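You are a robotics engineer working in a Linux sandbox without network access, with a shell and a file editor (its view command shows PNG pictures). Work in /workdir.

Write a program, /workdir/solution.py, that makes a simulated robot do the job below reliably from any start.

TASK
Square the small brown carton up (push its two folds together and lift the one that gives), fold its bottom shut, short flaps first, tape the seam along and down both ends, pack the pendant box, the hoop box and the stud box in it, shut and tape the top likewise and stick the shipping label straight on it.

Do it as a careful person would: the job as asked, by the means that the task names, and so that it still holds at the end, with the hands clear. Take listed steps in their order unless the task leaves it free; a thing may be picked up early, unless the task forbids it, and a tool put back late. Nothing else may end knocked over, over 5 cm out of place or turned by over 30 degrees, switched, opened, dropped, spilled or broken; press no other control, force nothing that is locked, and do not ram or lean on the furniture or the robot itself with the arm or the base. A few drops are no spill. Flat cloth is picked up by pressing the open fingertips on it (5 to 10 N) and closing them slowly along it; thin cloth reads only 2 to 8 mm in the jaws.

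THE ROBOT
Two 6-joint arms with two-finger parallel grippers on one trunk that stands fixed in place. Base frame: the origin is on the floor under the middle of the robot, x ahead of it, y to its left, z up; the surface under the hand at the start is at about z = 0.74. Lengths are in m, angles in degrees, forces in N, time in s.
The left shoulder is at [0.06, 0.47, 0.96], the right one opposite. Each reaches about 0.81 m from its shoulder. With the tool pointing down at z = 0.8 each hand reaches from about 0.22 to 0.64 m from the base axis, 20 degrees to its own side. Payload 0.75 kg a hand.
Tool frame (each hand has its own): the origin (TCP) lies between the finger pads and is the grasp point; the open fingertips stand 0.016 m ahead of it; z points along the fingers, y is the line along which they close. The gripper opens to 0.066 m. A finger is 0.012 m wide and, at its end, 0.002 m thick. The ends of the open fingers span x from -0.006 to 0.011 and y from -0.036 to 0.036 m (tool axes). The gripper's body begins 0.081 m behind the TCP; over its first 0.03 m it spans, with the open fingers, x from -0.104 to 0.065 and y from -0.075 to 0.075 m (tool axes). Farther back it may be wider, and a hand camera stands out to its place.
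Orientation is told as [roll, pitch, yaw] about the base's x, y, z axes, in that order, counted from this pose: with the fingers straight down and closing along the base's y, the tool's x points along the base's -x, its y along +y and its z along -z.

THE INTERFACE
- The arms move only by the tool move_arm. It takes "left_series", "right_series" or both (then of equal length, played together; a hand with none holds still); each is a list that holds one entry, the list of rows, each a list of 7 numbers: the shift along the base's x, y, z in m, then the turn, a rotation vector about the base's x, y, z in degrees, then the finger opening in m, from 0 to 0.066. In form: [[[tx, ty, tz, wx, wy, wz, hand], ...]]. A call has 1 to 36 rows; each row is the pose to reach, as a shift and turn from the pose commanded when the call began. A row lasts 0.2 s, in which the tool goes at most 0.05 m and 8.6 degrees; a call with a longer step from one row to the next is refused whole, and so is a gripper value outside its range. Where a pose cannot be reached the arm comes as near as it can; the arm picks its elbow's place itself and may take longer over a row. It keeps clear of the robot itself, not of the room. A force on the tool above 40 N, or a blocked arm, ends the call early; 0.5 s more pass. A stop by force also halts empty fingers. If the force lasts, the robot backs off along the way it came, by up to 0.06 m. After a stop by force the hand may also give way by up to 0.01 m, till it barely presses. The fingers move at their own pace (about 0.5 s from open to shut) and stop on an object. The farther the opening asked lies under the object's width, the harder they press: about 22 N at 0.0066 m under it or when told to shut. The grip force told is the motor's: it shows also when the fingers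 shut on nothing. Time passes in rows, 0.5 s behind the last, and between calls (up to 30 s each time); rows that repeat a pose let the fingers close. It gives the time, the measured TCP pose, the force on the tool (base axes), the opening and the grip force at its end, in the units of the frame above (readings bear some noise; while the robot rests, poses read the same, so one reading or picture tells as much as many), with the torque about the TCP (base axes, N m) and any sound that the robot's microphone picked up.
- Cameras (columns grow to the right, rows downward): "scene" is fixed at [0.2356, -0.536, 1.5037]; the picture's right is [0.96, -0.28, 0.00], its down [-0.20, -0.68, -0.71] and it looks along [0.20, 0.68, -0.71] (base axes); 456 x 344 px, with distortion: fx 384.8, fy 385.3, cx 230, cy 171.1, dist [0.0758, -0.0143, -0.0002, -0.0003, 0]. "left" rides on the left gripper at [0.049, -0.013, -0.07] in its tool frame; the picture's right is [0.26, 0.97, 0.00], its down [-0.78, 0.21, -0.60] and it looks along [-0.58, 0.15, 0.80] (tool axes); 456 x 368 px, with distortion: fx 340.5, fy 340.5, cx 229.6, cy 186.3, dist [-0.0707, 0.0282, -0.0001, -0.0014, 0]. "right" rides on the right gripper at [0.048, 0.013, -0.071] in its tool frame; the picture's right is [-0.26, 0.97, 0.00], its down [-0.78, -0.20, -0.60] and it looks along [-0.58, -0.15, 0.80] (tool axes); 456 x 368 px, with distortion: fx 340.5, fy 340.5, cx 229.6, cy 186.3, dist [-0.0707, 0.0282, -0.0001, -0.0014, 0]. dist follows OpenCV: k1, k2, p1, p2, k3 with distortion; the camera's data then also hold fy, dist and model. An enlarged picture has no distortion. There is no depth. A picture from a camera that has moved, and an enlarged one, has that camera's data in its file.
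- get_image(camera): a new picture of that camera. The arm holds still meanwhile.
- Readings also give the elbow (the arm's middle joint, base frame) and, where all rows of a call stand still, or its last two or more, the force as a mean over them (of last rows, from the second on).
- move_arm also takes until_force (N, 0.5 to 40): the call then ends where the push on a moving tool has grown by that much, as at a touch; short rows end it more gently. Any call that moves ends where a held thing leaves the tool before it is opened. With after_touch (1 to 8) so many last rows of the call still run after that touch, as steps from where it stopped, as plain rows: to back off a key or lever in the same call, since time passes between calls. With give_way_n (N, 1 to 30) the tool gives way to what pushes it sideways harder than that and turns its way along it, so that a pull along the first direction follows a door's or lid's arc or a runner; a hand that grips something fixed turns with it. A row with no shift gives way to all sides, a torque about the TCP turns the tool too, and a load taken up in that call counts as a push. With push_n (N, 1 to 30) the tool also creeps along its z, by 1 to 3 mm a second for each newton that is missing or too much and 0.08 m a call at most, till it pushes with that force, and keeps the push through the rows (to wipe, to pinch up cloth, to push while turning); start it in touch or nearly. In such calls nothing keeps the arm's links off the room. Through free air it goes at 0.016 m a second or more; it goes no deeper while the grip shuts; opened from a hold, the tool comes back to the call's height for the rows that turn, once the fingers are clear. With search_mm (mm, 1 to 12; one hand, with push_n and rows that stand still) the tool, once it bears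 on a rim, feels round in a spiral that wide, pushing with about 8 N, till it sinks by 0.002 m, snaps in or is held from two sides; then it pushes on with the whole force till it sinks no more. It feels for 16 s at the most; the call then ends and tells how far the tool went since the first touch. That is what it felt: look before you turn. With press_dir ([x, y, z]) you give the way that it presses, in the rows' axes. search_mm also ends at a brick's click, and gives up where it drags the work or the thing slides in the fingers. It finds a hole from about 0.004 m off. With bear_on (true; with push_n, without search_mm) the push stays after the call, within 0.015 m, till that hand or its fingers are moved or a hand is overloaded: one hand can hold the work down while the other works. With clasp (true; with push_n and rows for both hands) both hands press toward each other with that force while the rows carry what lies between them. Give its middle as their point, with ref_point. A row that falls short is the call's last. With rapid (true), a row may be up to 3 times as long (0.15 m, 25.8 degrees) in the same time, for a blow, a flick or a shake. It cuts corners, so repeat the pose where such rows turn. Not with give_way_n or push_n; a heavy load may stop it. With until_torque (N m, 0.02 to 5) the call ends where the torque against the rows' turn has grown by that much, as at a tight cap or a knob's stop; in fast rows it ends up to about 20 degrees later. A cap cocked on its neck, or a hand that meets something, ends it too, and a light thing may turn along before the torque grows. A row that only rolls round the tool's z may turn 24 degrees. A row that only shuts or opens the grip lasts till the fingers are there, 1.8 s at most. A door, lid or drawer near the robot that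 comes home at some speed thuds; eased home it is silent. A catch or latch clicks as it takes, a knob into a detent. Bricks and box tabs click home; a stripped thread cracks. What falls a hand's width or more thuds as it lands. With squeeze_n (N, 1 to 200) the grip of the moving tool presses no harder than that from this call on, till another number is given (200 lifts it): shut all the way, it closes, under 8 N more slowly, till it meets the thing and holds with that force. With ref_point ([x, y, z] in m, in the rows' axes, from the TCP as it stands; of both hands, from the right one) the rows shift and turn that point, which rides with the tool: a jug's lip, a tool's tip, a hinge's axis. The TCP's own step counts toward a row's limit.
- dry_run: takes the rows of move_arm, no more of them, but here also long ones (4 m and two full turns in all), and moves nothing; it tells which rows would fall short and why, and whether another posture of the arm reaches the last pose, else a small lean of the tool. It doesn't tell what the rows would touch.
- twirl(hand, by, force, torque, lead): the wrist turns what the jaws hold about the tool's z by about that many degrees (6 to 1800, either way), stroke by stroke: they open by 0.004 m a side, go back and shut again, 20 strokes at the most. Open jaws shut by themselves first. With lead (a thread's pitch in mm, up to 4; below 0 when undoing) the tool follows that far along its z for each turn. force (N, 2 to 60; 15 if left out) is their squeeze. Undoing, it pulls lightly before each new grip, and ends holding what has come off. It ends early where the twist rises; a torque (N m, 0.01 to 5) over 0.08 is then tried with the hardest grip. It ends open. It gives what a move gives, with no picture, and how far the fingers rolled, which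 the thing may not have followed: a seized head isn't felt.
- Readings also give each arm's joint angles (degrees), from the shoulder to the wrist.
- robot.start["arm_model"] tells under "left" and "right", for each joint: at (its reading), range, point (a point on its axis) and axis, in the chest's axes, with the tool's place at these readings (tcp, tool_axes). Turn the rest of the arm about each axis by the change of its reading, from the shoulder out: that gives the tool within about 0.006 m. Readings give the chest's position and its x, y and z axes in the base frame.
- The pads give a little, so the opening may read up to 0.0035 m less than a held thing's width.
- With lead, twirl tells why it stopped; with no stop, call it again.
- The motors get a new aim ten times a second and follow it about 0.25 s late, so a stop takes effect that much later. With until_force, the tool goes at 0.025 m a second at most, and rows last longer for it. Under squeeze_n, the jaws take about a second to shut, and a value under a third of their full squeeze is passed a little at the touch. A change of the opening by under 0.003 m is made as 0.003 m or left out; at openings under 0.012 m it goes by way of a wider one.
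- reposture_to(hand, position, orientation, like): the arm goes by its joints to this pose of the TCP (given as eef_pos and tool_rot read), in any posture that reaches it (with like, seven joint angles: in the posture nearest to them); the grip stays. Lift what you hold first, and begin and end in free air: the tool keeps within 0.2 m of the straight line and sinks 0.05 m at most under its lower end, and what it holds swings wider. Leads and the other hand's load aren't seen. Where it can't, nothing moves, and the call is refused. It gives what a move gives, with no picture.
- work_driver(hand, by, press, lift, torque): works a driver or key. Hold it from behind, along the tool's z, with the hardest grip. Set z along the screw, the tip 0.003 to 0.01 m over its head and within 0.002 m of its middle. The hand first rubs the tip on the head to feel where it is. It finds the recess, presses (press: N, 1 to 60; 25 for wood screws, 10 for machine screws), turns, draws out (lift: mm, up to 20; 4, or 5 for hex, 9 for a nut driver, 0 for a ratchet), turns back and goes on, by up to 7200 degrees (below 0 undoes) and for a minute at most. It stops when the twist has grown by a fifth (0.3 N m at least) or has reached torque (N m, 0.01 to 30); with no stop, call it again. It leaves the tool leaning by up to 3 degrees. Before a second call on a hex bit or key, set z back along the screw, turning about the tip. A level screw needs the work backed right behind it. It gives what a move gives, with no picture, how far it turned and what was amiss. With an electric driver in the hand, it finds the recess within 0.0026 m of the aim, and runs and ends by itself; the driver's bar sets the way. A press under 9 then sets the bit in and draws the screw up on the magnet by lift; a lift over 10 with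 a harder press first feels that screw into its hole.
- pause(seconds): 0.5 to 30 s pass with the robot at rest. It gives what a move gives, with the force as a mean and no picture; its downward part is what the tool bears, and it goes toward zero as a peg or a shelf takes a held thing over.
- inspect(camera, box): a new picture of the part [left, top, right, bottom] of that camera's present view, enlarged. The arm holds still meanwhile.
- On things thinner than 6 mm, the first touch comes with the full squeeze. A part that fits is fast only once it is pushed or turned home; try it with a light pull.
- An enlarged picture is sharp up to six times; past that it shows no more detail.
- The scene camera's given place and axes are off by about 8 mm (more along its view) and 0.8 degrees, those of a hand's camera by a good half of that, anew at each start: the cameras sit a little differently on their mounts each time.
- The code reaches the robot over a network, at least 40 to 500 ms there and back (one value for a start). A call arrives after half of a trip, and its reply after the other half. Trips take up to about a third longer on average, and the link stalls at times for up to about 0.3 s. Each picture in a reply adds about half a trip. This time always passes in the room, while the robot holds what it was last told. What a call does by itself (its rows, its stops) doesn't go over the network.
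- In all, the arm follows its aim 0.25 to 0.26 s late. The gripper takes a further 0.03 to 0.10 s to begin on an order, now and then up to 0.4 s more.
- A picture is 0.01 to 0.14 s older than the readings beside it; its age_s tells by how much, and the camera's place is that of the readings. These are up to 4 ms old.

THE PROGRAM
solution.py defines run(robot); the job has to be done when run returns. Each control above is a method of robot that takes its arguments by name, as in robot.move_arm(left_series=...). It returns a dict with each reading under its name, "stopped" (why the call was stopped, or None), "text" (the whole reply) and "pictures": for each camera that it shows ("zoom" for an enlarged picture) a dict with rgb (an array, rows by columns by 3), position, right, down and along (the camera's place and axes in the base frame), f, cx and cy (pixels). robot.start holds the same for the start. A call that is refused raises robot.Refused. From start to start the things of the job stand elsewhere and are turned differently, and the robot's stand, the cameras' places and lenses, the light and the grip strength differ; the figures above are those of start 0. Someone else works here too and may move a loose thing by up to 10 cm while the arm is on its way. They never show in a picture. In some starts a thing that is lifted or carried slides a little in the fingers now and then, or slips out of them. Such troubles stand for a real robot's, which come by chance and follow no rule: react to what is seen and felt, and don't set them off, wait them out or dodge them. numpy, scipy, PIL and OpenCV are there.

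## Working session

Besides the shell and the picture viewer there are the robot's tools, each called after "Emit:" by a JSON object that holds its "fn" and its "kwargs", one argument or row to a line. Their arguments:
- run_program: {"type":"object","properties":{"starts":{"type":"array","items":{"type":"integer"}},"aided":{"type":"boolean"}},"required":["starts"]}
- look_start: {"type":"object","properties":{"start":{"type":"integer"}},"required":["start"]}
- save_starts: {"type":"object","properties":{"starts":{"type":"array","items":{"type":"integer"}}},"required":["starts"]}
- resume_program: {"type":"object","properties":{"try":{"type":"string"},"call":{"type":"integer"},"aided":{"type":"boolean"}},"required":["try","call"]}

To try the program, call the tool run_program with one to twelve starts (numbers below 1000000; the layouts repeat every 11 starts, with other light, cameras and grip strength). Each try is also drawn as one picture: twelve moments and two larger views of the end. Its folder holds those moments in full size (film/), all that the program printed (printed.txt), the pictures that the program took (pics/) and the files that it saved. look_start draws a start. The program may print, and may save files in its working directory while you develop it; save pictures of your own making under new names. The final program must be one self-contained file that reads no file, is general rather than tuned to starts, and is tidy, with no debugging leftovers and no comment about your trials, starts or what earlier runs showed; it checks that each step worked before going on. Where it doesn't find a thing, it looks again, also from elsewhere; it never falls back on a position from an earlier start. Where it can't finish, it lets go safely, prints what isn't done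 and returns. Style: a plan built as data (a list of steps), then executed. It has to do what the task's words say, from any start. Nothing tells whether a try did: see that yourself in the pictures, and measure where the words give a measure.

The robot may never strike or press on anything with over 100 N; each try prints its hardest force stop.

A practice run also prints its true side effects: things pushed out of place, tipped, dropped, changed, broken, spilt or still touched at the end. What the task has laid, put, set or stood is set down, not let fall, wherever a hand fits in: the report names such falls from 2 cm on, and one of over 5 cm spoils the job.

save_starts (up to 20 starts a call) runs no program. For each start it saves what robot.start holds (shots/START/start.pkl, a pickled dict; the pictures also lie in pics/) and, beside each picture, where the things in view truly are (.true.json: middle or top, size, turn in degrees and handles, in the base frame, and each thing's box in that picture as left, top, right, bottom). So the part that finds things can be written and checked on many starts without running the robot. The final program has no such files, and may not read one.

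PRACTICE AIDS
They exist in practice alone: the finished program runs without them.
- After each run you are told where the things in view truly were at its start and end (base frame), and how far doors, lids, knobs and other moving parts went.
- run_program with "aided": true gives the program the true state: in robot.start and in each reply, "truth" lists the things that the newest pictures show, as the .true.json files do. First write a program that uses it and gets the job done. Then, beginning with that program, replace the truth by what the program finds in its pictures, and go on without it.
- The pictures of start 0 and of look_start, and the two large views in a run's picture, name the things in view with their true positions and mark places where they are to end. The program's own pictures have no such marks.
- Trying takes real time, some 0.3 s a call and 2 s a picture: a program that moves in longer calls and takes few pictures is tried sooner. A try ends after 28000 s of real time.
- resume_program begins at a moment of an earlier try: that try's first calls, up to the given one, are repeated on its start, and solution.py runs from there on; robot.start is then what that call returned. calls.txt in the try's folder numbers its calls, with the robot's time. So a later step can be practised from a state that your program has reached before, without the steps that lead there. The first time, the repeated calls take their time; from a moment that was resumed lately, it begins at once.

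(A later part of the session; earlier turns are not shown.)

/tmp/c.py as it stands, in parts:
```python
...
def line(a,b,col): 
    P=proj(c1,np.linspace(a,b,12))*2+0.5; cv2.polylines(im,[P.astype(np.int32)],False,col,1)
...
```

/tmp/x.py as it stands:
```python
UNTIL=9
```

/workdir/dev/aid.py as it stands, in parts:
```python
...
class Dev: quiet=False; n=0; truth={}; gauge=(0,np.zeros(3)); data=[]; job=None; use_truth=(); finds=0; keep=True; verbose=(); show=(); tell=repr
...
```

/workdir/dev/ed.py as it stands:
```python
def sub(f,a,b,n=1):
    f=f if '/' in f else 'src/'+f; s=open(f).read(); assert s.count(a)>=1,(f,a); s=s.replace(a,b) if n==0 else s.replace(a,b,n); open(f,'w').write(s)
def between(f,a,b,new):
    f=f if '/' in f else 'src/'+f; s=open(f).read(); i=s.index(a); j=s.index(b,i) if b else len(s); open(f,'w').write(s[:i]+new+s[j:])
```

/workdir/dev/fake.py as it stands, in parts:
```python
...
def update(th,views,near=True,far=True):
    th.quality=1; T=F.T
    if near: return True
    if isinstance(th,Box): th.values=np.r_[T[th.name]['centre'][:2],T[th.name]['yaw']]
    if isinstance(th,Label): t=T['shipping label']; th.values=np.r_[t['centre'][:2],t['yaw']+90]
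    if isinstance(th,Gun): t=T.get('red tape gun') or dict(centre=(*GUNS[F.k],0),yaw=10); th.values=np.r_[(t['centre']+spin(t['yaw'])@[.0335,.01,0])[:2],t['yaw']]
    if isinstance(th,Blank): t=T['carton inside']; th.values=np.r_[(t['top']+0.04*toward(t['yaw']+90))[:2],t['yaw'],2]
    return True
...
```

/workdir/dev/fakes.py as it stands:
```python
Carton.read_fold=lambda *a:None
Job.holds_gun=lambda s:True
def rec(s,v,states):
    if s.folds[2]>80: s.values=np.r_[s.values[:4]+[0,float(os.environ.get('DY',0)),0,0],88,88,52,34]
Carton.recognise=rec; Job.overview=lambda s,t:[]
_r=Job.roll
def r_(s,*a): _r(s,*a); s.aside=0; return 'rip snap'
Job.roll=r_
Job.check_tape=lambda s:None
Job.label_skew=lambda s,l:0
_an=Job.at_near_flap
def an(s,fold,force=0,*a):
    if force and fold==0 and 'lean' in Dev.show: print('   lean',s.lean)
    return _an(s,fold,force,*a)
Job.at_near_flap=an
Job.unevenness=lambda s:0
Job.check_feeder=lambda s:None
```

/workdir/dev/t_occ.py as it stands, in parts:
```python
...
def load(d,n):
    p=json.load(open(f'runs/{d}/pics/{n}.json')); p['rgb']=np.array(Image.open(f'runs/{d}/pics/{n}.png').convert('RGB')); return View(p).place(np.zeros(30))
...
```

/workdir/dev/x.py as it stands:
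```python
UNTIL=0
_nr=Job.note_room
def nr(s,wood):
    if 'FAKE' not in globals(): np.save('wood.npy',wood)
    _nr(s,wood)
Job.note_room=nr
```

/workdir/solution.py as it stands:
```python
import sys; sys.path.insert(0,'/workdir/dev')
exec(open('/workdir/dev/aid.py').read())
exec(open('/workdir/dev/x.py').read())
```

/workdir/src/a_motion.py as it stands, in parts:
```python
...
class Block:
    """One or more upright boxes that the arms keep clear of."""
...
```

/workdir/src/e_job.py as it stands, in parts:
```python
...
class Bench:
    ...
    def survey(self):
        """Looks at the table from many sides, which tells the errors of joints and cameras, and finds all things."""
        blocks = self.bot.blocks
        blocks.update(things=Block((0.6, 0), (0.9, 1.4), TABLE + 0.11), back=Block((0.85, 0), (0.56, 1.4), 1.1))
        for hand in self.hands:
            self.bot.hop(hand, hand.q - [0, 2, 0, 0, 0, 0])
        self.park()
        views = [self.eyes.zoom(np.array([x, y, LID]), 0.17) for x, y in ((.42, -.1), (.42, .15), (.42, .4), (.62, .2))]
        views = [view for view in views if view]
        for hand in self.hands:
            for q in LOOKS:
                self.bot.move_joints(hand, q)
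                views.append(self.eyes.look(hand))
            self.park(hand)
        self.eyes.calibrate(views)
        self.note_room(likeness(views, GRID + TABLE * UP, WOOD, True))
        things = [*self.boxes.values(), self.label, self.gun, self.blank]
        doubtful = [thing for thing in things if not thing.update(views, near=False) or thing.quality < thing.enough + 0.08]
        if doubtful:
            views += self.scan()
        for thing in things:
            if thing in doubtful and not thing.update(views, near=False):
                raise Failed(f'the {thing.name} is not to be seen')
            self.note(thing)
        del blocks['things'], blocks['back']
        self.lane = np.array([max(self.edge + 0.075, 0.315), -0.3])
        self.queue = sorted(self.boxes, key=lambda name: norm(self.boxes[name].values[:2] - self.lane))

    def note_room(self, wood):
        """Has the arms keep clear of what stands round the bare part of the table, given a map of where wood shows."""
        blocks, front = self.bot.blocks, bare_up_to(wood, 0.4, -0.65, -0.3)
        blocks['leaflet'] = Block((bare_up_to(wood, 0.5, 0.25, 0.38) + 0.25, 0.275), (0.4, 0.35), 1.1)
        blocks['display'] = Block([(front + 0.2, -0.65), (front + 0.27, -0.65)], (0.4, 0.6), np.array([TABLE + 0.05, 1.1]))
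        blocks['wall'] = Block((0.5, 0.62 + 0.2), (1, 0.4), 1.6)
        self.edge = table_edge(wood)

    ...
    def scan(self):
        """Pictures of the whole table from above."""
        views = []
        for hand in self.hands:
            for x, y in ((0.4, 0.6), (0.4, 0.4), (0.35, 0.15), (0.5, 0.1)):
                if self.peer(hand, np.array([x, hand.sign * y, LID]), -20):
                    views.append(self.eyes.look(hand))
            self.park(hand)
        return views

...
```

Emit:
{"fn": "run_program", "kwargs": {
  "starts": [1052,1047,1048,1049,1050,1051],
  "aided": true
}}

```text
start 1052: the program ran to its end; ended at 135 s after 84 calls; force stops 0; side effects: none; picture: runs/150_start1052/film.png
truly, at the start (base frame, m): small brown carton middle [0.37, 0.275, 0.742], turned -90.0 degrees; pendant box middle [0.26, -0.044, 0.757], turned 0.0 degrees; small brown carton inside top [0.33, 0.275, 0.818], turned -90.0 degrees; hoop box middle [0.549, 0.082, 0.757], turned -180.0 degrees; stud box middle [0.413, -0.146, 0.757], turned 34.0 degrees; shipping label middle [0.563, -0.05, 0.815], turned -90.0 degrees; small brown carton left wall middle [0.37, 0.3, 0.748], turned to 2.0 degrees (shut 90.0, open 0.0); small brown carton left top flap middle [0.45, 0.3, 0.748], turned to 0.0 degrees (shut 90.0, open 0.0); small brown carton left bottom flap middle [0.29, 0.3, 0.748], turned to 0.0 degrees (shut 90.0, open 0.0); small brown carton front top flap middle [0.454, 0.275, 0.742], turned to 0.0 degrees (shut 90.0, open 0.0); small brown carton front bottom flap middle [0.286, 0.275, 0.742], turned to 0.0 degrees (shut 90.0, open 0.0); small brown carton right wall middle [0.37, 0.1, 0.744], turned to 2.0 degrees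 (shut 90.0, open 0.0); small brown carton right bottom flap middle [0.29, 0.1, 0.744], turned to -0.0 degrees (shut 90.0, open 0.0); small brown carton back wall middle [0.37, 0.125, 0.751], turned to 178.0 degrees (shut 90.0, open 0.0); small brown carton back bottom flap middle [0.286, 0.125, 0.751], turned to 0.0 degrees (shut 90.0, open 0.0); small brown carton right top flap middle [0.45, 0.1, 0.744], turned to -0.0 degrees (shut 90.0, open 0.0)
truly, at the end (base frame, m): pendant box middle [0.26, -0.044, 0.757], turned 0.0 degrees; small brown carton inside top [0.33, 0.275, 0.818], turned -90.0 degrees; hoop box middle [0.549, 0.082, 0.757], turned -180.0 degrees; stud box middle [0.413, -0.146, 0.757], turned 34.0 degrees; shipping label middle [0.563, -0.05, 0.815], turned -90.0 degrees; red tape gun middle [0.404, 0.504, 0.769], turned 10.0 degrees; small brown carton left bottom flap middle [0.29, 0.3, 0.748], turned to 0.0 degrees (shut 90.0, open 0.0); small brown carton front bottom flap middle [0.286, 0.275, 0.742], turned to 0.0 degrees (shut 90.0, open 0.0); small brown carton left wall middle [0.37, 0.3, 0.748], turned to 2.0 degrees (shut 90.0, open 0.0); small brown carton left top flap middle [0.45, 0.3, 0.748], turned to 0.0 degrees (shut 90.0, open 0.0); small brown carton front top flap middle [0.454, 0.275, 0.742], turned to 0.0 degrees (shut 90.0, open 0.0); small brown carton back bottom flap middle [0.286, 0.125, 0.751], turned to 0.0 degrees (shut 90.0, open 0.0); small brown carton back wall middle [0.37, 0.125, 0.751], turned to 178.0 degrees (shut 90.0, open 0.0)
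truly, parts that move: small brown carton left wall turns from 90 (shut) to 0 (open) degrees: 2 at the start, 2 to 2 on the way, 2 at the end; small brown carton left top flap turns from 90 (shut) to 0 (open) degrees: 0 at the start, 0 to 0 on the way, 0 at the end; small brown carton left bottom flap turns from 90 (shut) to 0 (open) degrees: 0 at the start, 0 to 0 on the way, 0 at the end; small brown carton front top flap turns from 90 (shut) to 0 (open) degrees: 0 at the start, 0 to 0 on the way, 0 at the end; small brown carton front bottom flap turns from 90 (shut) to 0 (open) degrees: 0 at the start, 0 to 0 on the way, 0 at the end; small brown carton right wall turns from 90 (shut) to 0 (open) degrees: 2 at the start, 2 to 2 on the way, 2 at the end; small brown carton right bottom flap turns from 90 (shut) to 0 (open) degrees: -0 at the start, -0 to -0 on the way, -0 at the end; small brown carton back wall turns from 90 (shut) to 0 (open) degrees: 178 at the start, 178 to 178 on the way, 178 at the end
END t 135

start 1047: the program ran to its end; ended at 137 s after 84 calls; force stops 0; side effects: none; picture: runs/150_start1047/film.png
truly, at the start (base frame, m): small brown carton middle [0.449, 0.245, 0.742], turned -64.0 degrees; pendant box middle [0.477, -0.169, 0.757], turned 6.0 degrees; small brown carton inside top [0.413, 0.228, 0.819], turned -64.0 degrees; hoop box middle [0.354, 0.016, 0.757], turned -90.0 degrees; stud box middle [0.539, -0.058, 0.757], turned -76.0 degrees; shipping label middle [0.619, -0.081, 0.815], turned -91.0 degrees; small brown carton left bottom flap middle [0.366, 0.233, 0.748], turned to 0.0 degrees (shut 90.0, open 0.0); small brown carton front bottom flap middle [0.373, 0.209, 0.742], turned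 to -0.0 degrees (shut 90.0, open 0.0); small brown carton left wall middle [0.438, 0.268, 0.748], turned to 2.0 degrees (shut 90.0, open 0.0); small brown carton left top flap middle [0.51, 0.303, 0.748], turned to 0.0 degrees (shut 90.0, open 0.0); small brown carton back bottom flap middle [0.438, 0.074, 0.751], turned to 0.0 degrees (shut 90.0, open 0.0); small brown carton front top flap middle [0.524, 0.282, 0.742], turned to -0.0 degrees (shut 90.0, open 0.0); small brown carton back wall middle [0.514, 0.11, 0.751], turned to 178.0 degrees (shut 90.0, open 0.0); small brown carton back top flap middle [0.589, 0.147, 0.751], turned to 0.0 degrees (shut 90.0, open 0.0); red tape gun middle [0.504, 0.504, 0.769], turned 10.0 degrees; label feeder middle [0.657, -0.082, 0.777], turned -91.0 degrees
truly, at the end (base frame, m): small brown carton middle [0.449, 0.245, 0.742], turned -64.0 degrees; pendant box middle [0.477, -0.169, 0.757], turned 6.0 degrees; small brown carton inside top [0.413, 0.228, 0.819], turned -64.0 degrees; hoop box middle [0.354, 0.016, 0.757], turned -90.0 degrees; stud box middle [0.539, -0.058, 0.757], turned -76.0 degrees; shipping label middle [0.619, -0.081, 0.815], turned -91.0 degrees; small brown carton left bottom flap middle [0.366, 0.233, 0.748], turned to 0.0 degrees (shut 90.0, open 0.0); red tape gun middle [0.504, 0.504, 0.769], turned 10.0 degrees; small brown carton left wall middle [0.438, 0.268, 0.748], turned to 2.0 degrees (shut 90.0, open 0.0); small brown carton front bottom flap middle [0.373, 0.209, 0.742], turned to -0.0 degrees (shut 90.0, open 0.0); small brown carton left top flap middle [0.51, 0.303, 0.748], turned to 0.0 degrees (shut 90.0, open 0.0); small brown carton front top flap middle [0.524, 0.282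, 0.742], turned to -0.0 degrees (shut 90.0, open 0.0)
truly, parts that move: small brown carton left bottom flap turns from 90 (shut) to 0 (open) degrees: 0 at the start, 0 to 0 on the way, 0 at the end; small brown carton front bottom flap turns from 90 (shut) to 0 (open) degrees: -0 at the start, -0 to -0 on the way, -0 at the end; small brown carton left wall turns from 90 (shut) to 0 (open) degrees: 2 at the start, 2 to 2 on the way, 2 at the end; small brown carton left top flap turns from 90 (shut) to 0 (open) degrees: 0 at the start, 0 to 0 on the way, 0 at the end; small brown carton back bottom flap turns from 90 (shut) to 0 (open) degrees: 0 at the start, 0 to 0 on the way, 0 at the end; small brown carton front top flap turns from 90 (shut) to 0 (open) degrees: -0 at the start, -0 to -0 on the way, -0 at the end; small brown carton back wall turns from 90 (shut) to 0 (open) degrees: 178 at the start, 178 to 178 on the way, 178 at the end; small brown carton back top flap turns from 90 (shut) to 0 (open) degrees: 0 at the start, 0 to 0 on the way, 0 at the end
END t 137

start 1048: the program ran to its end; ended at 143 s after 84 calls; force stops 0; side effects: none; picture: runs/150_start1048/film.png
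truly, at the start (base frame, m): pendant box middle [0.304, -0.074, 0.757], turned 21.0 degrees; small brown carton inside top [0.486, 0.291, 0.819], turned -127.0 degrees; hoop box middle [0.433, -0.074, 0.757], turned -76.0 degrees; stud box middle [0.525, -0.069, 0.757], turned 97.0 degrees; shipping label middle [0.609, -0.041, 0.815], turned -96.0 degrees; small brown carton back bottom flap middle [0.36, 0.198, 0.751], turned to 0.0 degrees (shut 90.0, open 0.0); small brown carton back wall middle [0.427, 0.147, 0.751], turned to 178.0 degrees (shut 90.0, open 0.0); small brown carton front bottom flap middle [0.45, 0.317, 0.742], turned to -0.0 degrees (shut 90.0, open 0.0); small brown carton right wall middle [0.412, 0.127, 0.744], turned to 2.0 degrees (shut 90.0, open 0.0); small brown carton left bottom flap middle [0.468, 0.335, 0.748], turned to 0.0 degrees (shut 90.0, open 0.0); small brown carton left wall middle [0.532, 0.287, 0.748], turned to 2.0 degrees (shut 90.0, open 0.0); small brown carton back top flap middle [0.494, 0.097, 0.751], turned to 0.0 degrees (shut 90.0, open 0.0); small brown carton right top flap middle [0.476, 0.079, 0.744], turned to -0.0 degrees (shut 90.0, open 0.0); small brown carton front top flap middle [0.584, 0.217, 0.742], turned to -0.0 degrees (shut 90.0, open 0.0); small brown carton left top flap middle [0.596, 0.239, 0.748], turned to 0.0 degrees (shut 90.0, open 0.0); red tape gun middle [0.454, 0.504, 0.769], turned 10.0 degrees
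truly, at the end (base frame, m): pendant box middle [0.304, -0.074, 0.757], turned 21.0 degrees; small brown carton inside top [0.486, 0.291, 0.819], turned -127.0 degrees; hoop box middle [0.433, -0.074, 0.757], turned -76.0 degrees; stud box middle [0.525, -0.069, 0.757], turned 97.0 degrees; shipping label middle [0.609, -0.041, 0.815], turned -96.0 degrees; red tape gun middle [0.454, 0.504, 0.769], turned 10.0 degrees; small brown carton left bottom flap middle [0.468, 0.335, 0.748], turned to 0.0 degrees (shut 90.0, open 0.0); small brown carton front bottom flap middle [0.45, 0.317, 0.742], turned to -0.0 degrees (shut 90.0, open 0.0); small brown carton back bottom flap middle [0.36, 0.198, 0.751], turned to 0.0 degrees (shut 90.0, open 0.0); small brown carton right bottom flap middle [0.348, 0.175, 0.744], turned to -0.0 degrees (shut 90.0, open 0.0); small brown carton left wall middle [0.532, 0.287, 0.748], turned to 2.0 degrees (shut 90.0, open 0.0)
truly, parts that move: small brown carton back bottom flap turns from 90 (shut) to 0 (open) degrees: 0 at the start, 0 to 0 on the way, 0 at the end; small brown carton back wall turns from 90 (shut) to 0 (open) degrees: 178 at the start, 178 to 178 on the way, 178 at the end; small brown carton front bottom flap turns from 90 (shut) to 0 (open) degrees: -0 at the start, -0 to -0 on the way, -0 at the end; small brown carton right wall turns from 90 (shut) to 0 (open) degrees: 2 at the start, 2 to 2 on the way, 2 at the end; small brown carton left bottom flap turns from 90 (shut) to 0 (open) degrees: 0 at the start, 0 to 0 on the way, 0 at the end; small brown carton left wall turns from 90 (shut) to 0 (open) degrees: 2 at the start, 2 to 2 on the way, 2 at the end; small brown carton back top flap turns from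 90 (shut) to 0 (open) degrees: 0 at the start, 0 to 0 on the way, 0 at the end; small brown carton right top flap turns from 90 (shut) to 0 (open) degrees: -0 at the start, -0 to -0 on the way, -0 at the end
END t 142

start 1049: the program ran to its end; ended at 145 s after 84 calls; force stops 0; side effects: none; picture: runs/150_start1049/film.png
truly, at the start (base frame, m): pendant box middle [0.44, 0.081, 0.757], turned 13.0 degrees; small brown carton inside top [0.391, 0.392, 0.818], turned -127.0 degrees; hoop box middle [0.287, -0.03, 0.757], turned 49.0 degrees; stud box middle [0.482, -0.109, 0.757], turned 145.0 degrees; shipping label middle [0.594, 0.053, 0.815], turned -101.0 degrees; small brown carton left bottom flap middle [0.374, 0.436, 0.748], turned to 0.0 degrees (shut 90.0, open 0.0); small brown carton front bottom flap middle [0.356, 0.418, 0.742], turned to 0.0 degrees (shut 90.0, open 0.0); small brown carton left wall middle [0.438, 0.388, 0.748], turned to 2.0 degrees (shut 90.0, open 0.0); small brown carton back bottom flap middle [0.266, 0.298, 0.751], turned to 0.0 degrees (shut 90.0, open 0.0); small brown carton left top flap middle [0.502, 0.341, 0.748], turned to 0.0 degrees (shut 90.0, open 0.0); small brown carton back wall middle [0.334, 0.248, 0.751], turned to 178.0 degrees (shut 90.0, open 0.0); small brown carton front top flap middle [0.49, 0.318, 0.742], turned to 0.0 degrees (shut 90.0, open 0.0); red tape gun middle [0.404, 0.604, 0.769], turned 10.0 degrees; black fan pendant middle [0.505, -0.215, 0.77], turned -90.0 degrees; small brown carton back top flap middle [0.401, 0.198, 0.751], turned to 0.0 degrees (shut 90.0, open 0.0); small brown carton right top flap middle [0.383, 0.18, 0.744], turned to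 -0.0 degrees (shut 90.0, open 0.0)
truly, at the end (base frame, m): pendant box middle [0.44, 0.081, 0.757], turned 13.0 degrees; small brown carton inside top [0.391, 0.392, 0.818], turned -127.0 degrees; hoop box middle [0.287, -0.03, 0.757], turned 49.0 degrees; stud box middle [0.482, -0.109, 0.757], turned 145.0 degrees; shipping label middle [0.594, 0.053, 0.815], turned -101.0 degrees; small brown carton left bottom flap middle [0.374, 0.436, 0.748], turned to 0.0 degrees (shut 90.0, open 0.0); small brown carton front bottom flap middle [0.356, 0.418, 0.742], turned to 0.0 degrees (shut 90.0, open 0.0); small brown carton back bottom flap middle [0.266, 0.298, 0.751], turned to 0.0 degrees (shut 90.0, open 0.0); red tape gun middle [0.404, 0.604, 0.769], turned 10.0 degrees; small brown carton left wall middle [0.438, 0.388, 0.748], turned to 2.0 degrees (shut 90.0, open 0.0); small brown carton back wall middle [0.334, 0.248, 0.751], turned to 178.0 degrees (shut 90.0, open 0.0); small brown carton right wall middle [0.318, 0.228, 0.744], turned to 2.0 degrees (shut 90.0, open 0.0); small brown carton left top flap middle [0.502, 0.341, 0.748], turned to 0.0 degrees (shut 90.0, open 0.0); small brown carton front top flap middle [0.49, 0.318, 0.742], turned to 0.0 degrees (shut 90.0, open 0.0); small brown carton back top flap middle [0.401, 0.198, 0.751], turned to 0.0 degrees (shut 90.0, open 0.0); small brown carton right top flap middle [0.383, 0.18, 0.744], turned to -0.0 degrees (shut 90.0, open 0.0)
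truly, parts that move: small brown carton left bottom flap turns from 90 (shut) to 0 (open) degrees: 0 at the start, 0 to 0 on the way, 0 at the end; small brown carton front bottom flap turns from 90 (shut) to 0 (open) degrees: 0 at the start, 0 to 0 on the way, 0 at the end; small brown carton left wall turns from 90 (shut) to 0 (open) degrees: 2 at the start, 2 to 2 on the way, 2 at the end; small brown carton back bottom flap turns from 90 (shut) to 0 (open) degrees: 0 at the start, 0 to 0 on the way, 0 at the end; small brown carton left top flap turns from 90 (shut) to 0 (open) degrees: 0 at the start, 0 to 0 on the way, 0 at the end; small brown carton back wall turns from 90 (shut) to 0 (open) degrees: 178 at the start, 178 to 178 on the way, 178 at the end; small brown carton front top flap turns from 90 (shut) to 0 (open) degrees: 0 at the start, 0 to 0 on the way, 0 at the end; small brown carton back top flap turns from 90 (shut) to 0 (open) degrees: 0 at the start, 0 to 0 on the way, 0 at the end
END t 144

start 1050: the program ran to its end; ended at 173 s after 84 calls; force stops 0; side effects: none; picture: runs/150_start1050/film.png
truly, at the start (base frame, m): pendant box middle [0.284, -0.09, 0.757], turned -120.0 degrees; small brown carton inside top [0.28, 0.275, 0.818], turned -90.0 degrees; hoop box middle [0.411, -0.108, 0.757], turned -144.0 degrees; stud box middle [0.503, 0.13, 0.757], turned 129.0 degrees; shipping label middle [0.513, -0.05, 0.815], turned -90.0 degrees; small brown carton left top flap middle [0.4, 0.3, 0.748], turned to 0.0 degrees (shut 90.0, open 0.0); small brown carton left wall middle [0.32, 0.3, 0.748], turned to 2.0 degrees (shut 90.0, open 0.0); small brown carton front top flap middle [0.404, 0.275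, 0.742], turned to 0.0 degrees (shut 90.0, open 0.0); small brown carton left bottom flap middle [0.24, 0.3, 0.748], turned to 0.0 degrees (shut 90.0, open 0.0); small brown carton front bottom flap middle [0.236, 0.275, 0.742], turned to 0.0 degrees (shut 90.0, open 0.0); red tape gun middle [0.354, 0.504, 0.769], turned 10.0 degrees; small brown carton back top flap middle [0.404, 0.125, 0.751], turned to 0.0 degrees (shut 90.0, open 0.0); small brown carton right wall middle [0.32, 0.1, 0.744], turned to 2.0 degrees (shut 90.0, open 0.0); small brown carton back wall middle [0.32, 0.125, 0.751], turned to 178.0 degrees (shut 90.0, open 0.0); small brown carton right bottom flap middle [0.24, 0.1, 0.744], turned to -0.0 degrees (shut 90.0, open 0.0); small brown carton back bottom flap middle [0.236, 0.125, 0.751], turned to 0.0 degrees (shut 90.0, open 0.0)
truly, at the end (base frame, m): pendant box middle [0.284, -0.09, 0.757], turned -120.0 degrees; small brown carton inside top [0.28, 0.275, 0.818], turned -90.0 degrees; hoop box middle [0.411, -0.108, 0.757], turned -144.0 degrees; stud box middle [0.503, 0.13, 0.757], turned 129.0 degrees; shipping label middle [0.513, -0.05, 0.815], turned -90.0 degrees; red tape gun middle [0.354, 0.504, 0.769], turned 10.0 degrees; small brown carton left bottom flap middle [0.24, 0.3, 0.748], turned to 0.0 degrees (shut 90.0, open 0.0); small brown carton left wall middle [0.32, 0.3, 0.748], turned to 2.0 degrees (shut 90.0, open 0.0); small brown carton front bottom flap middle [0.236, 0.275, 0.742], turned to 0.0 degrees (shut 90.0, open 0.0); small brown carton left top flap middle [0.4, 0.3, 0.748], turned to 0.0 degrees (shut 90.0, open 0.0); small brown carton front top flap middle [0.404, 0.275, 0.742], turned to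 0.0 degrees (shut 90.0, open 0.0); hook bar middle [0.447, -0.52, 0.748], turned -90.0 degrees; small brown carton back bottom flap middle [0.236, 0.125, 0.751], turned to 0.0 degrees (shut 90.0, open 0.0); small brown carton back wall middle [0.32, 0.125, 0.751], turned to 178.0 degrees (shut 90.0, open 0.0)
truly, parts that move: small brown carton left top flap turns from 90 (shut) to 0 (open) degrees: 0 at the start, 0 to 0 on the way, 0 at the end; small brown carton left wall turns from 90 (shut) to 0 (open) degrees: 2 at the start, 2 to 2 on the way, 2 at the end; small brown carton front top flap turns from 90 (shut) to 0 (open) degrees: 0 at the start, 0 to 0 on the way, 0 at the end; small brown carton left bottom flap turns from 90 (shut) to 0 (open) degrees: 0 at the start, 0 to 0 on the way, 0 at the end; small brown carton front bottom flap turns from 90 (shut) to 0 (open) degrees: 0 at the start, 0 to 0 on the way, 0 at the end; small brown carton back top flap turns from 90 (shut) to 0 (open) degrees: 0 at the start, 0 to 0 on the way, 0 at the end; small brown carton right wall turns from 90 (shut) to 0 (open) degrees: 2 at the start, 2 to 2 on the way, 2 at the end; small brown carton back wall turns from 90 (shut) to 0 (open) degrees: 178 at the start, 178 to 178 on the way, 178 at the end
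END t 173

start 1051: the program ran to its end; ended at 148 s after 84 calls; force stops 0; side effects: none; picture: runs/150_start1051/film.png
truly, at the start (base frame, m): small brown carton middle [0.503, 0.249, 0.742], turned -84.0 degrees; pendant box middle [0.326, -0.148, 0.757], turned -89.0 degrees; small brown carton inside top [0.464, 0.245, 0.818], turned -84.0 degrees; hoop box middle [0.521, -0.03, 0.757], turned 5.0 degrees; stud box middle [0.41, -0.189, 0.757], turned -104.0 degrees; shipping label middle [0.622, -0.084, 0.815], turned -106.0 degrees; small brown carton left bottom flap middle [0.421, 0.266, 0.748], turned to 0.0 degrees (shut 90.0, open 0.0); small brown carton front bottom flap middle [0.42, 0.24, 0.742], turned to 0.0 degrees (shut 90.0, open 0.0); small brown carton back bottom flap middle [0.434, 0.091, 0.751], turned to 0.0 degrees (shut 90.0, open 0.0); small brown carton left wall middle [0.501, 0.274, 0.748], turned to 2.0 degrees (shut 90.0, open 0.0); small brown carton right bottom flap middle [0.441, 0.067, 0.744], turned to -0.0 degrees (shut 90.0, open 0.0); small brown carton back wall middle [0.518, 0.099, 0.751], turned to 178.0 degrees (shut 90.0, open 0.0); small brown carton left top flap middle [0.58, 0.281, 0.748], turned to 0.0 degrees (shut 90.0, open 0.0); small brown carton front top flap middle [0.587, 0.257, 0.742], turned to 0.0 degrees (shut 90.0, open 0.0); small brown carton back top flap middle [0.601, 0.107, 0.751], turned to 0.0 degrees (shut 90.0, open 0.0); black fan pendant middle [0.555, -0.315, 0.77], turned -90.0 degrees
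truly, at the end (base frame, m): pendant box middle [0.326, -0.148, 0.757], turned -89.0 degrees; small brown carton inside top [0.464, 0.245, 0.818], turned -84.0 degrees; hoop box middle [0.521, -0.03, 0.757], turned 5.0 degrees; stud box middle [0.41, -0.189, 0.757], turned -104.0 degrees; shipping label middle [0.622, -0.084, 0.815], turned -106.0 degrees; red tape gun middle [0.454, 0.504, 0.769], turned 10.0 degrees; small brown carton left bottom flap middle [0.421, 0.266, 0.748], turned to 0.0 degrees (shut 90.0, open 0.0); small brown carton front bottom flap middle [0.42, 0.24, 0.742], turned to 0.0 degrees (shut 90.0, open 0.0); small brown carton left wall middle [0.501, 0.274, 0.748], turned to 2.0 degrees (shut 90.0, open 0.0)
truly, parts that move: small brown carton left bottom flap turns from 90 (shut) to 0 (open) degrees: 0 at the start, 0 to 0 on the way, 0 at the end; small brown carton front bottom flap turns from 90 (shut) to 0 (open) degrees: 0 at the start, 0 to 0 on the way, 0 at the end; small brown carton back bottom flap turns from 90 (shut) to 0 (open) degrees: 0 at the start, 0 to 0 on the way, 0 at the end; small brown carton left wall turns from 90 (shut) to 0 (open) degrees: 2 at the start, 2 to 2 on the way, 2 at the end; small brown carton right bottom flap turns from 90 (shut) to 0 (open) degrees: -0 at the start, -0 to -0 on the way, -0 at the end; small brown carton back wall turns from 90 (shut) to 0 (open) degrees: 178 at the start, 178 to 178 on the way, 178 at the end; small brown carton left top flap turns from 90 (shut) to 0 (open) degrees: 0 at the start, 0 to 0 on the way, 0 at the end; small brown carton front top flap turns from 90 (shut) to 0 (open) degrees: 0 at the start, 0 to 0 on the way, 0 at the end
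END t 148
```

```bash
cd /workdir && cp dev/solution_147.py solution.py; grep -h "^gauge" runs/150*/log.txt | cut -c1-200; python3 - <<'EOF'
import numpy as np,cv2,glob
out=[]
for f in sorted(glob.glob('runs/150_*/wood.npy')):
    w=np.load(f); im=(w[::-1,::-1]*255).clip(0,255).astype(np.uint8); im=cv2.cvtColor(cv2.resize(im,None,fx=2.5,fy=2.5),cv2.COLOR_GRAY2BGR)
    for y in (0.5,0.6,0.7,-0.6,-0.7): c=int((0.745-y)/0.005*2.5); cv2.line(im,(c,0),(c,12),(0,0,255),1)
    cv2.putText(im,f[5:18],(300,20),0,0.5,(0,255,255)); out.append(im)
    y=np.arange(-0.75,0.75,0.005); prof=np.percentile(w[35:100],80,axis=0)
    print(f, np.round(prof[-40::2],2))
cv2.imwrite('pics/m.png',np.vstack([np.hstack(out[i:i+2]) for i in range(0,6,2)]))
EOF
```

```text
gauge 0.2 [-0.001  0.002  0.   ] | pend q0.87 1mm -0d | hoop q0.68 0mm 1d | stud q0.82 1mm -0d | labe q0.76 2mm 0d | tape q0.64 3mm 0d | cart q0.62 3mm 0d
gauge -0.1 [-0.002  0.002  0.   ] | pend q0.84 1mm 1d | hoop q0.86 0mm -0d | stud q0.81 1mm 0d | labe q0.86 1mm -0d | tape q0.67 3mm 0d | cart q0.64 1mm 0d
gauge -0.5 [-0.002 -0.     0.   ] | pend q0.88 2mm 0d | hoop q0.68 1mm 0d | stud q0.84 3mm 0d | labe q0.71 4mm 1d | tape q0.66 9mm -1d | cart q0.64 2mm 0d
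gauge -0.6 [-0.002  0.003  0.   ] | pend q0.91 1mm 0d | hoop q0.82 1mm -0d | stud q0.89 1mm 0d | labe q0.85 1mm -0d | tape q0.69 3mm 0d | cart q0.66 2mm 0d
gauge -0.8 [-0.004  0.     0.   ] | pend q0.84 1mm 0d | hoop q0.83 1mm -0d | stud q0.78 1mm 1d | labe q0.86 2mm 1d | tape q0.73 1mm 0d | cart q0.63 3mm 0d
gauge -1.3 [0.005 0.    0.   ] | pend q0.71 2mm 0d | hoop q0.61 1mm -0d | stud q0.69 2mm 1d | labe q0.67 2mm -0d | tape q0.71 2mm 1d | cart q0.57 1mm 0d
runs/150_start1047/wood.npy [0.46 0.45 0.48 0.52 0.6  0.66 0.73 0.8  0.74 0.39 0.39 0.29 0.21 0.26
 0.28 0.35 0.22 0.09 0.06 0.06]
runs/150_start1048/wood.npy [0.54 0.51 0.51 0.48 0.55 0.49 0.68 0.75 0.72 0.55 0.24 0.2  0.14 0.05
 0.04 0.04 0.04 0.04 0.04 0.03]
runs/150_start1049/wood.npy [0.9  0.86 0.75 0.75 0.73 0.69 0.69 0.68 0.65 0.64 0.65 0.65 0.66 0.66
 0.66 0.64 0.61 0.54 0.5  0.42]
runs/150_start1050/wood.npy [0.89 0.89 0.89 0.87 0.86 0.86 0.84 0.8  0.76 0.48 0.33 0.3  0.27 0.26
 0.28 0.27 0.24 0.22 0.25 0.23]
runs/150_start1051/wood.npy [0.7  0.7  0.69 0.7  0.7  0.7  0.73 0.73 0.7  0.03 0.03 0.04 0.04 0.04
 0.05 0.05 0.05 0.04 0.03 0.  ]
runs/150_start1052/wood.npy [0.71 0.7  0.7  0.7  0.71 0.73 0.74 0.73 0.15 0.05 0.05 0.05 0.05 0.05
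 0.04 0.04 0.04 0.05 0.05 0.05]
```

View /workdir/pics/m.png

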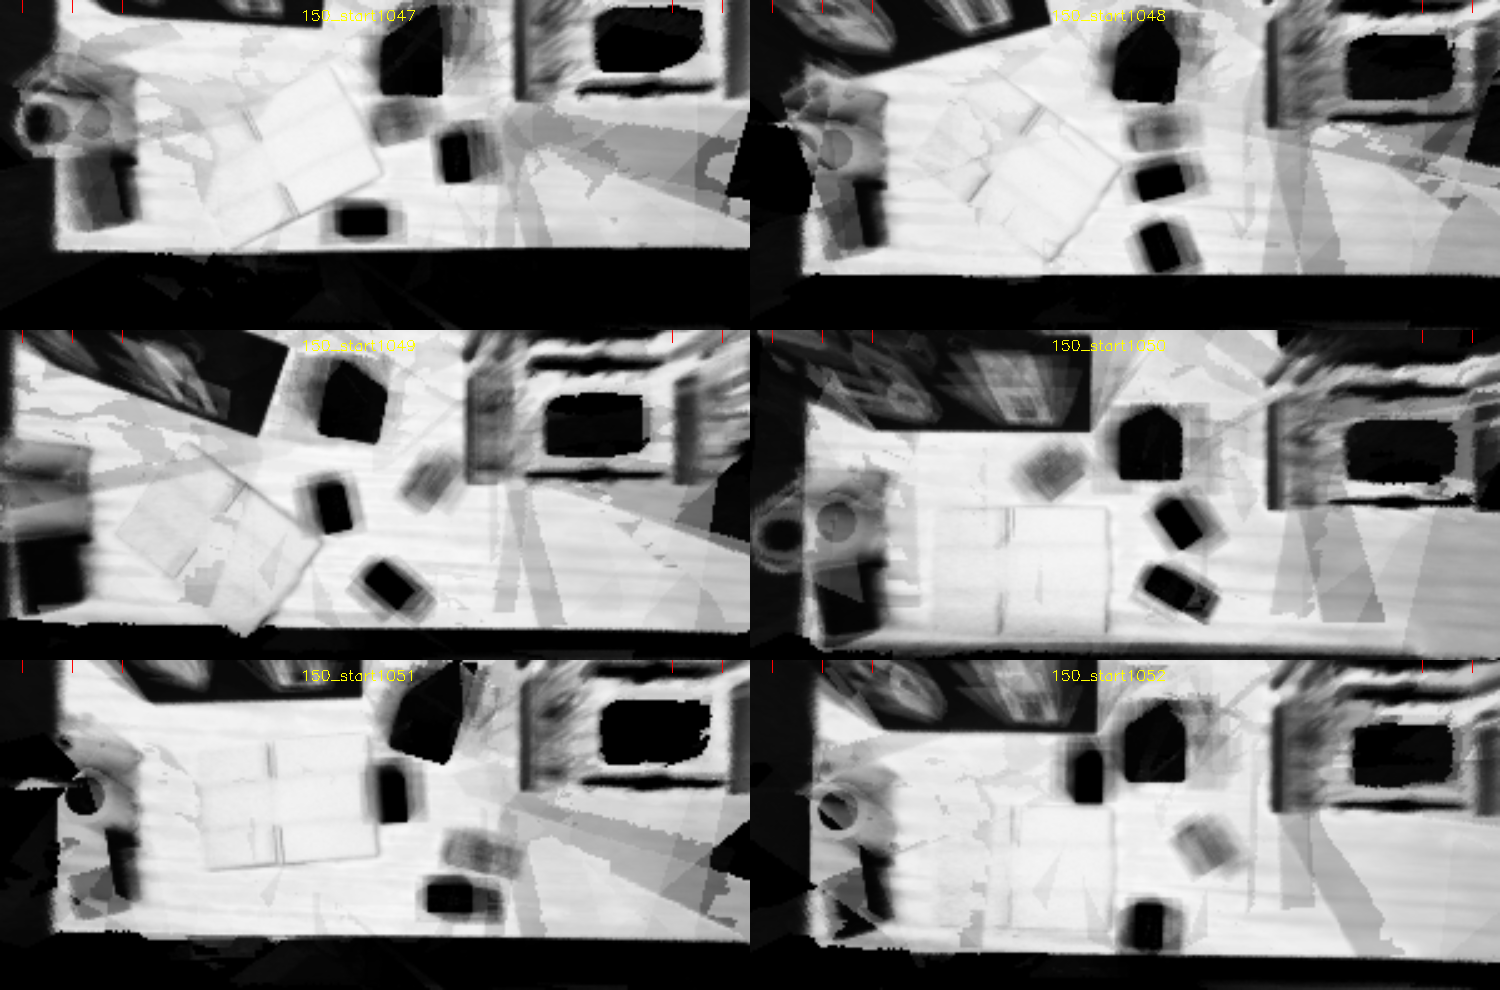

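```bash
cd /workdir && python3 - <<'EOF'
exec(open('dev/ed.py').read())
sub('e_job.py',"        blocks['wall'] = Block((0.5, 0.62 + 0.2), (1, 0.4), 1.6)\n","")
sub('e_job.py',"""        blocks.update(things=Block((0.6, 0), (0.9, 1.4), TABLE + 0.11), back=Block((0.85, 0), (0.56, 1.4), 1.1))
""","""        blocks.update(things=Block((0.6, 0), (0.9, 1.4), TABLE + 0.11), back=Block((0.85, 0), (0.56, 1.4), 1.1),
                      wall=Block((0.5, 0.83), (1, 0.4), 1.6))
""")
sub('e_job.py',"""        del blocks['things'], blocks['back']
""","""        del blocks['things'], blocks['back']
        blocks['wall'] = Block((0.5, self.gun.values[1] + 0.335), (1, 0.4), 1.6)
""")
sub('e_job.py',"""            for x, y in ((0.4, 0.6), (0.4, 0.4), (0.35, 0.15), (0.5, 0.1)):""","""            for x, y in ((0.4, 0.55), (0.4, 0.4), (0.35, 0.15), (0.5, 0.1)):""")
EOF
sed -n 48,95p src/e_job.py
cat > dev/x.py <<'EOF'
UNTIL=99
_sv=Job.survey
_nr=Job.note_room
def nr(s,wood):
    _nr(s,wood); n=Dev.n; print('scan', len(s.scan()), Dev.n-n)
Job.note_room=nr
EOF
nproc; for k in 0 1 2 3 4 5 6 7 8 9 10; do (python3 dev/fake.py $k > /tmp/fk$k.txt 2>&1 &) ; done; sleep 200; cat /tmp/fk{0,1,2,3,4,5,6,7,8,9,10}.txt | cut -c1-220
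```

```text
                                 (at_height(hand.p + back, max(hand.p[2] + 0.06, TABLE + 0.23)),), step=0.012)
        for hand in self.hands:
            with contextlib.suppress(Failed):
                if hand.taken:
                    self.put_back(hand)
                self.park(hand)

    def survey(self):
        """Looks at the table from many sides, which tells the errors of joints and cameras, and finds all things."""
        blocks = self.bot.blocks
        blocks.update(things=Block((0.6, 0), (0.9, 1.4), TABLE + 0.11), back=Block((0.85, 0), (0.56, 1.4), 1.1),
                      wall=Block((0.5, 0.83), (1, 0.4), 1.6))
        for hand in self.hands:
            self.bot.hop(hand, hand.q - [0, 2, 0, 0, 0, 0])
        self.park()
        views = [self.eyes.zoom(np.array([x, y, LID]), 0.17) for x, y in ((.42, -.1), (.42, .15), (.42, .4), (.62, .2))]
        views = [view for view in views if view]
        for hand in self.hands:
            for q in LOOKS:
                self.bot.move_joints(hand, q)
                views.append(self.eyes.look(hand))
            self.park(hand)
        self.eyes.calibrate(views)
        self.note_room(likeness(views, GRID + TABLE * UP, WOOD, True))
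        things = [*self.boxes.values(), self.label, self.gun, self.blank]
        doubtful = [thing for thing in things if not thing.update(views, near=False) or thing.quality < thing.enough + 0.08]
        if doubtful:
            views += self.scan()
        for thing in things:
            if thing in doubtful and not thing.update(views, near=False):
                raise Failed(f'the {thing.name} is not to be seen')
            self.note(thing)
        del blocks['things'], blocks['back']
        blocks['wall'] = Block((0.5, self.gun.values[1] + 0.335), (1, 0.4), 1.6)
        self.lane = np.array([max(self.edge + 0.075, 0.315), -0.3])
        self.queue = sorted(self.boxes, key=lambda name: norm(self.boxes[name].values[:2] - self.lane))

    def note_room(self, wood):
        """Has the arms keep clear of what stands round the bare part of the table, given a map of where wood shows."""
        blocks, front = self.bot.blocks, bare_up_to(wood, 0.4, -0.65, -0.3)
        blocks['leaflet'] = Block((bare_up_to(wood, 0.5, 0.25, 0.38) + 0.25, 0.275), (0.4, 0.35), 1.1)
        blocks['display'] = Block([(front + 0.2, -0.65), (front + 0.27, -0.65)], (0.4, 0.6), np.array([TABLE + 0.05, 1.1]))
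        self.edge = table_edge(wood)

    def note(self, thing):
        """Has the arms keep clear of a thing."""
        along, yaw = thing.axes[:, 0], thing.values[2]
        if isinstance(thing, Box):
2
```

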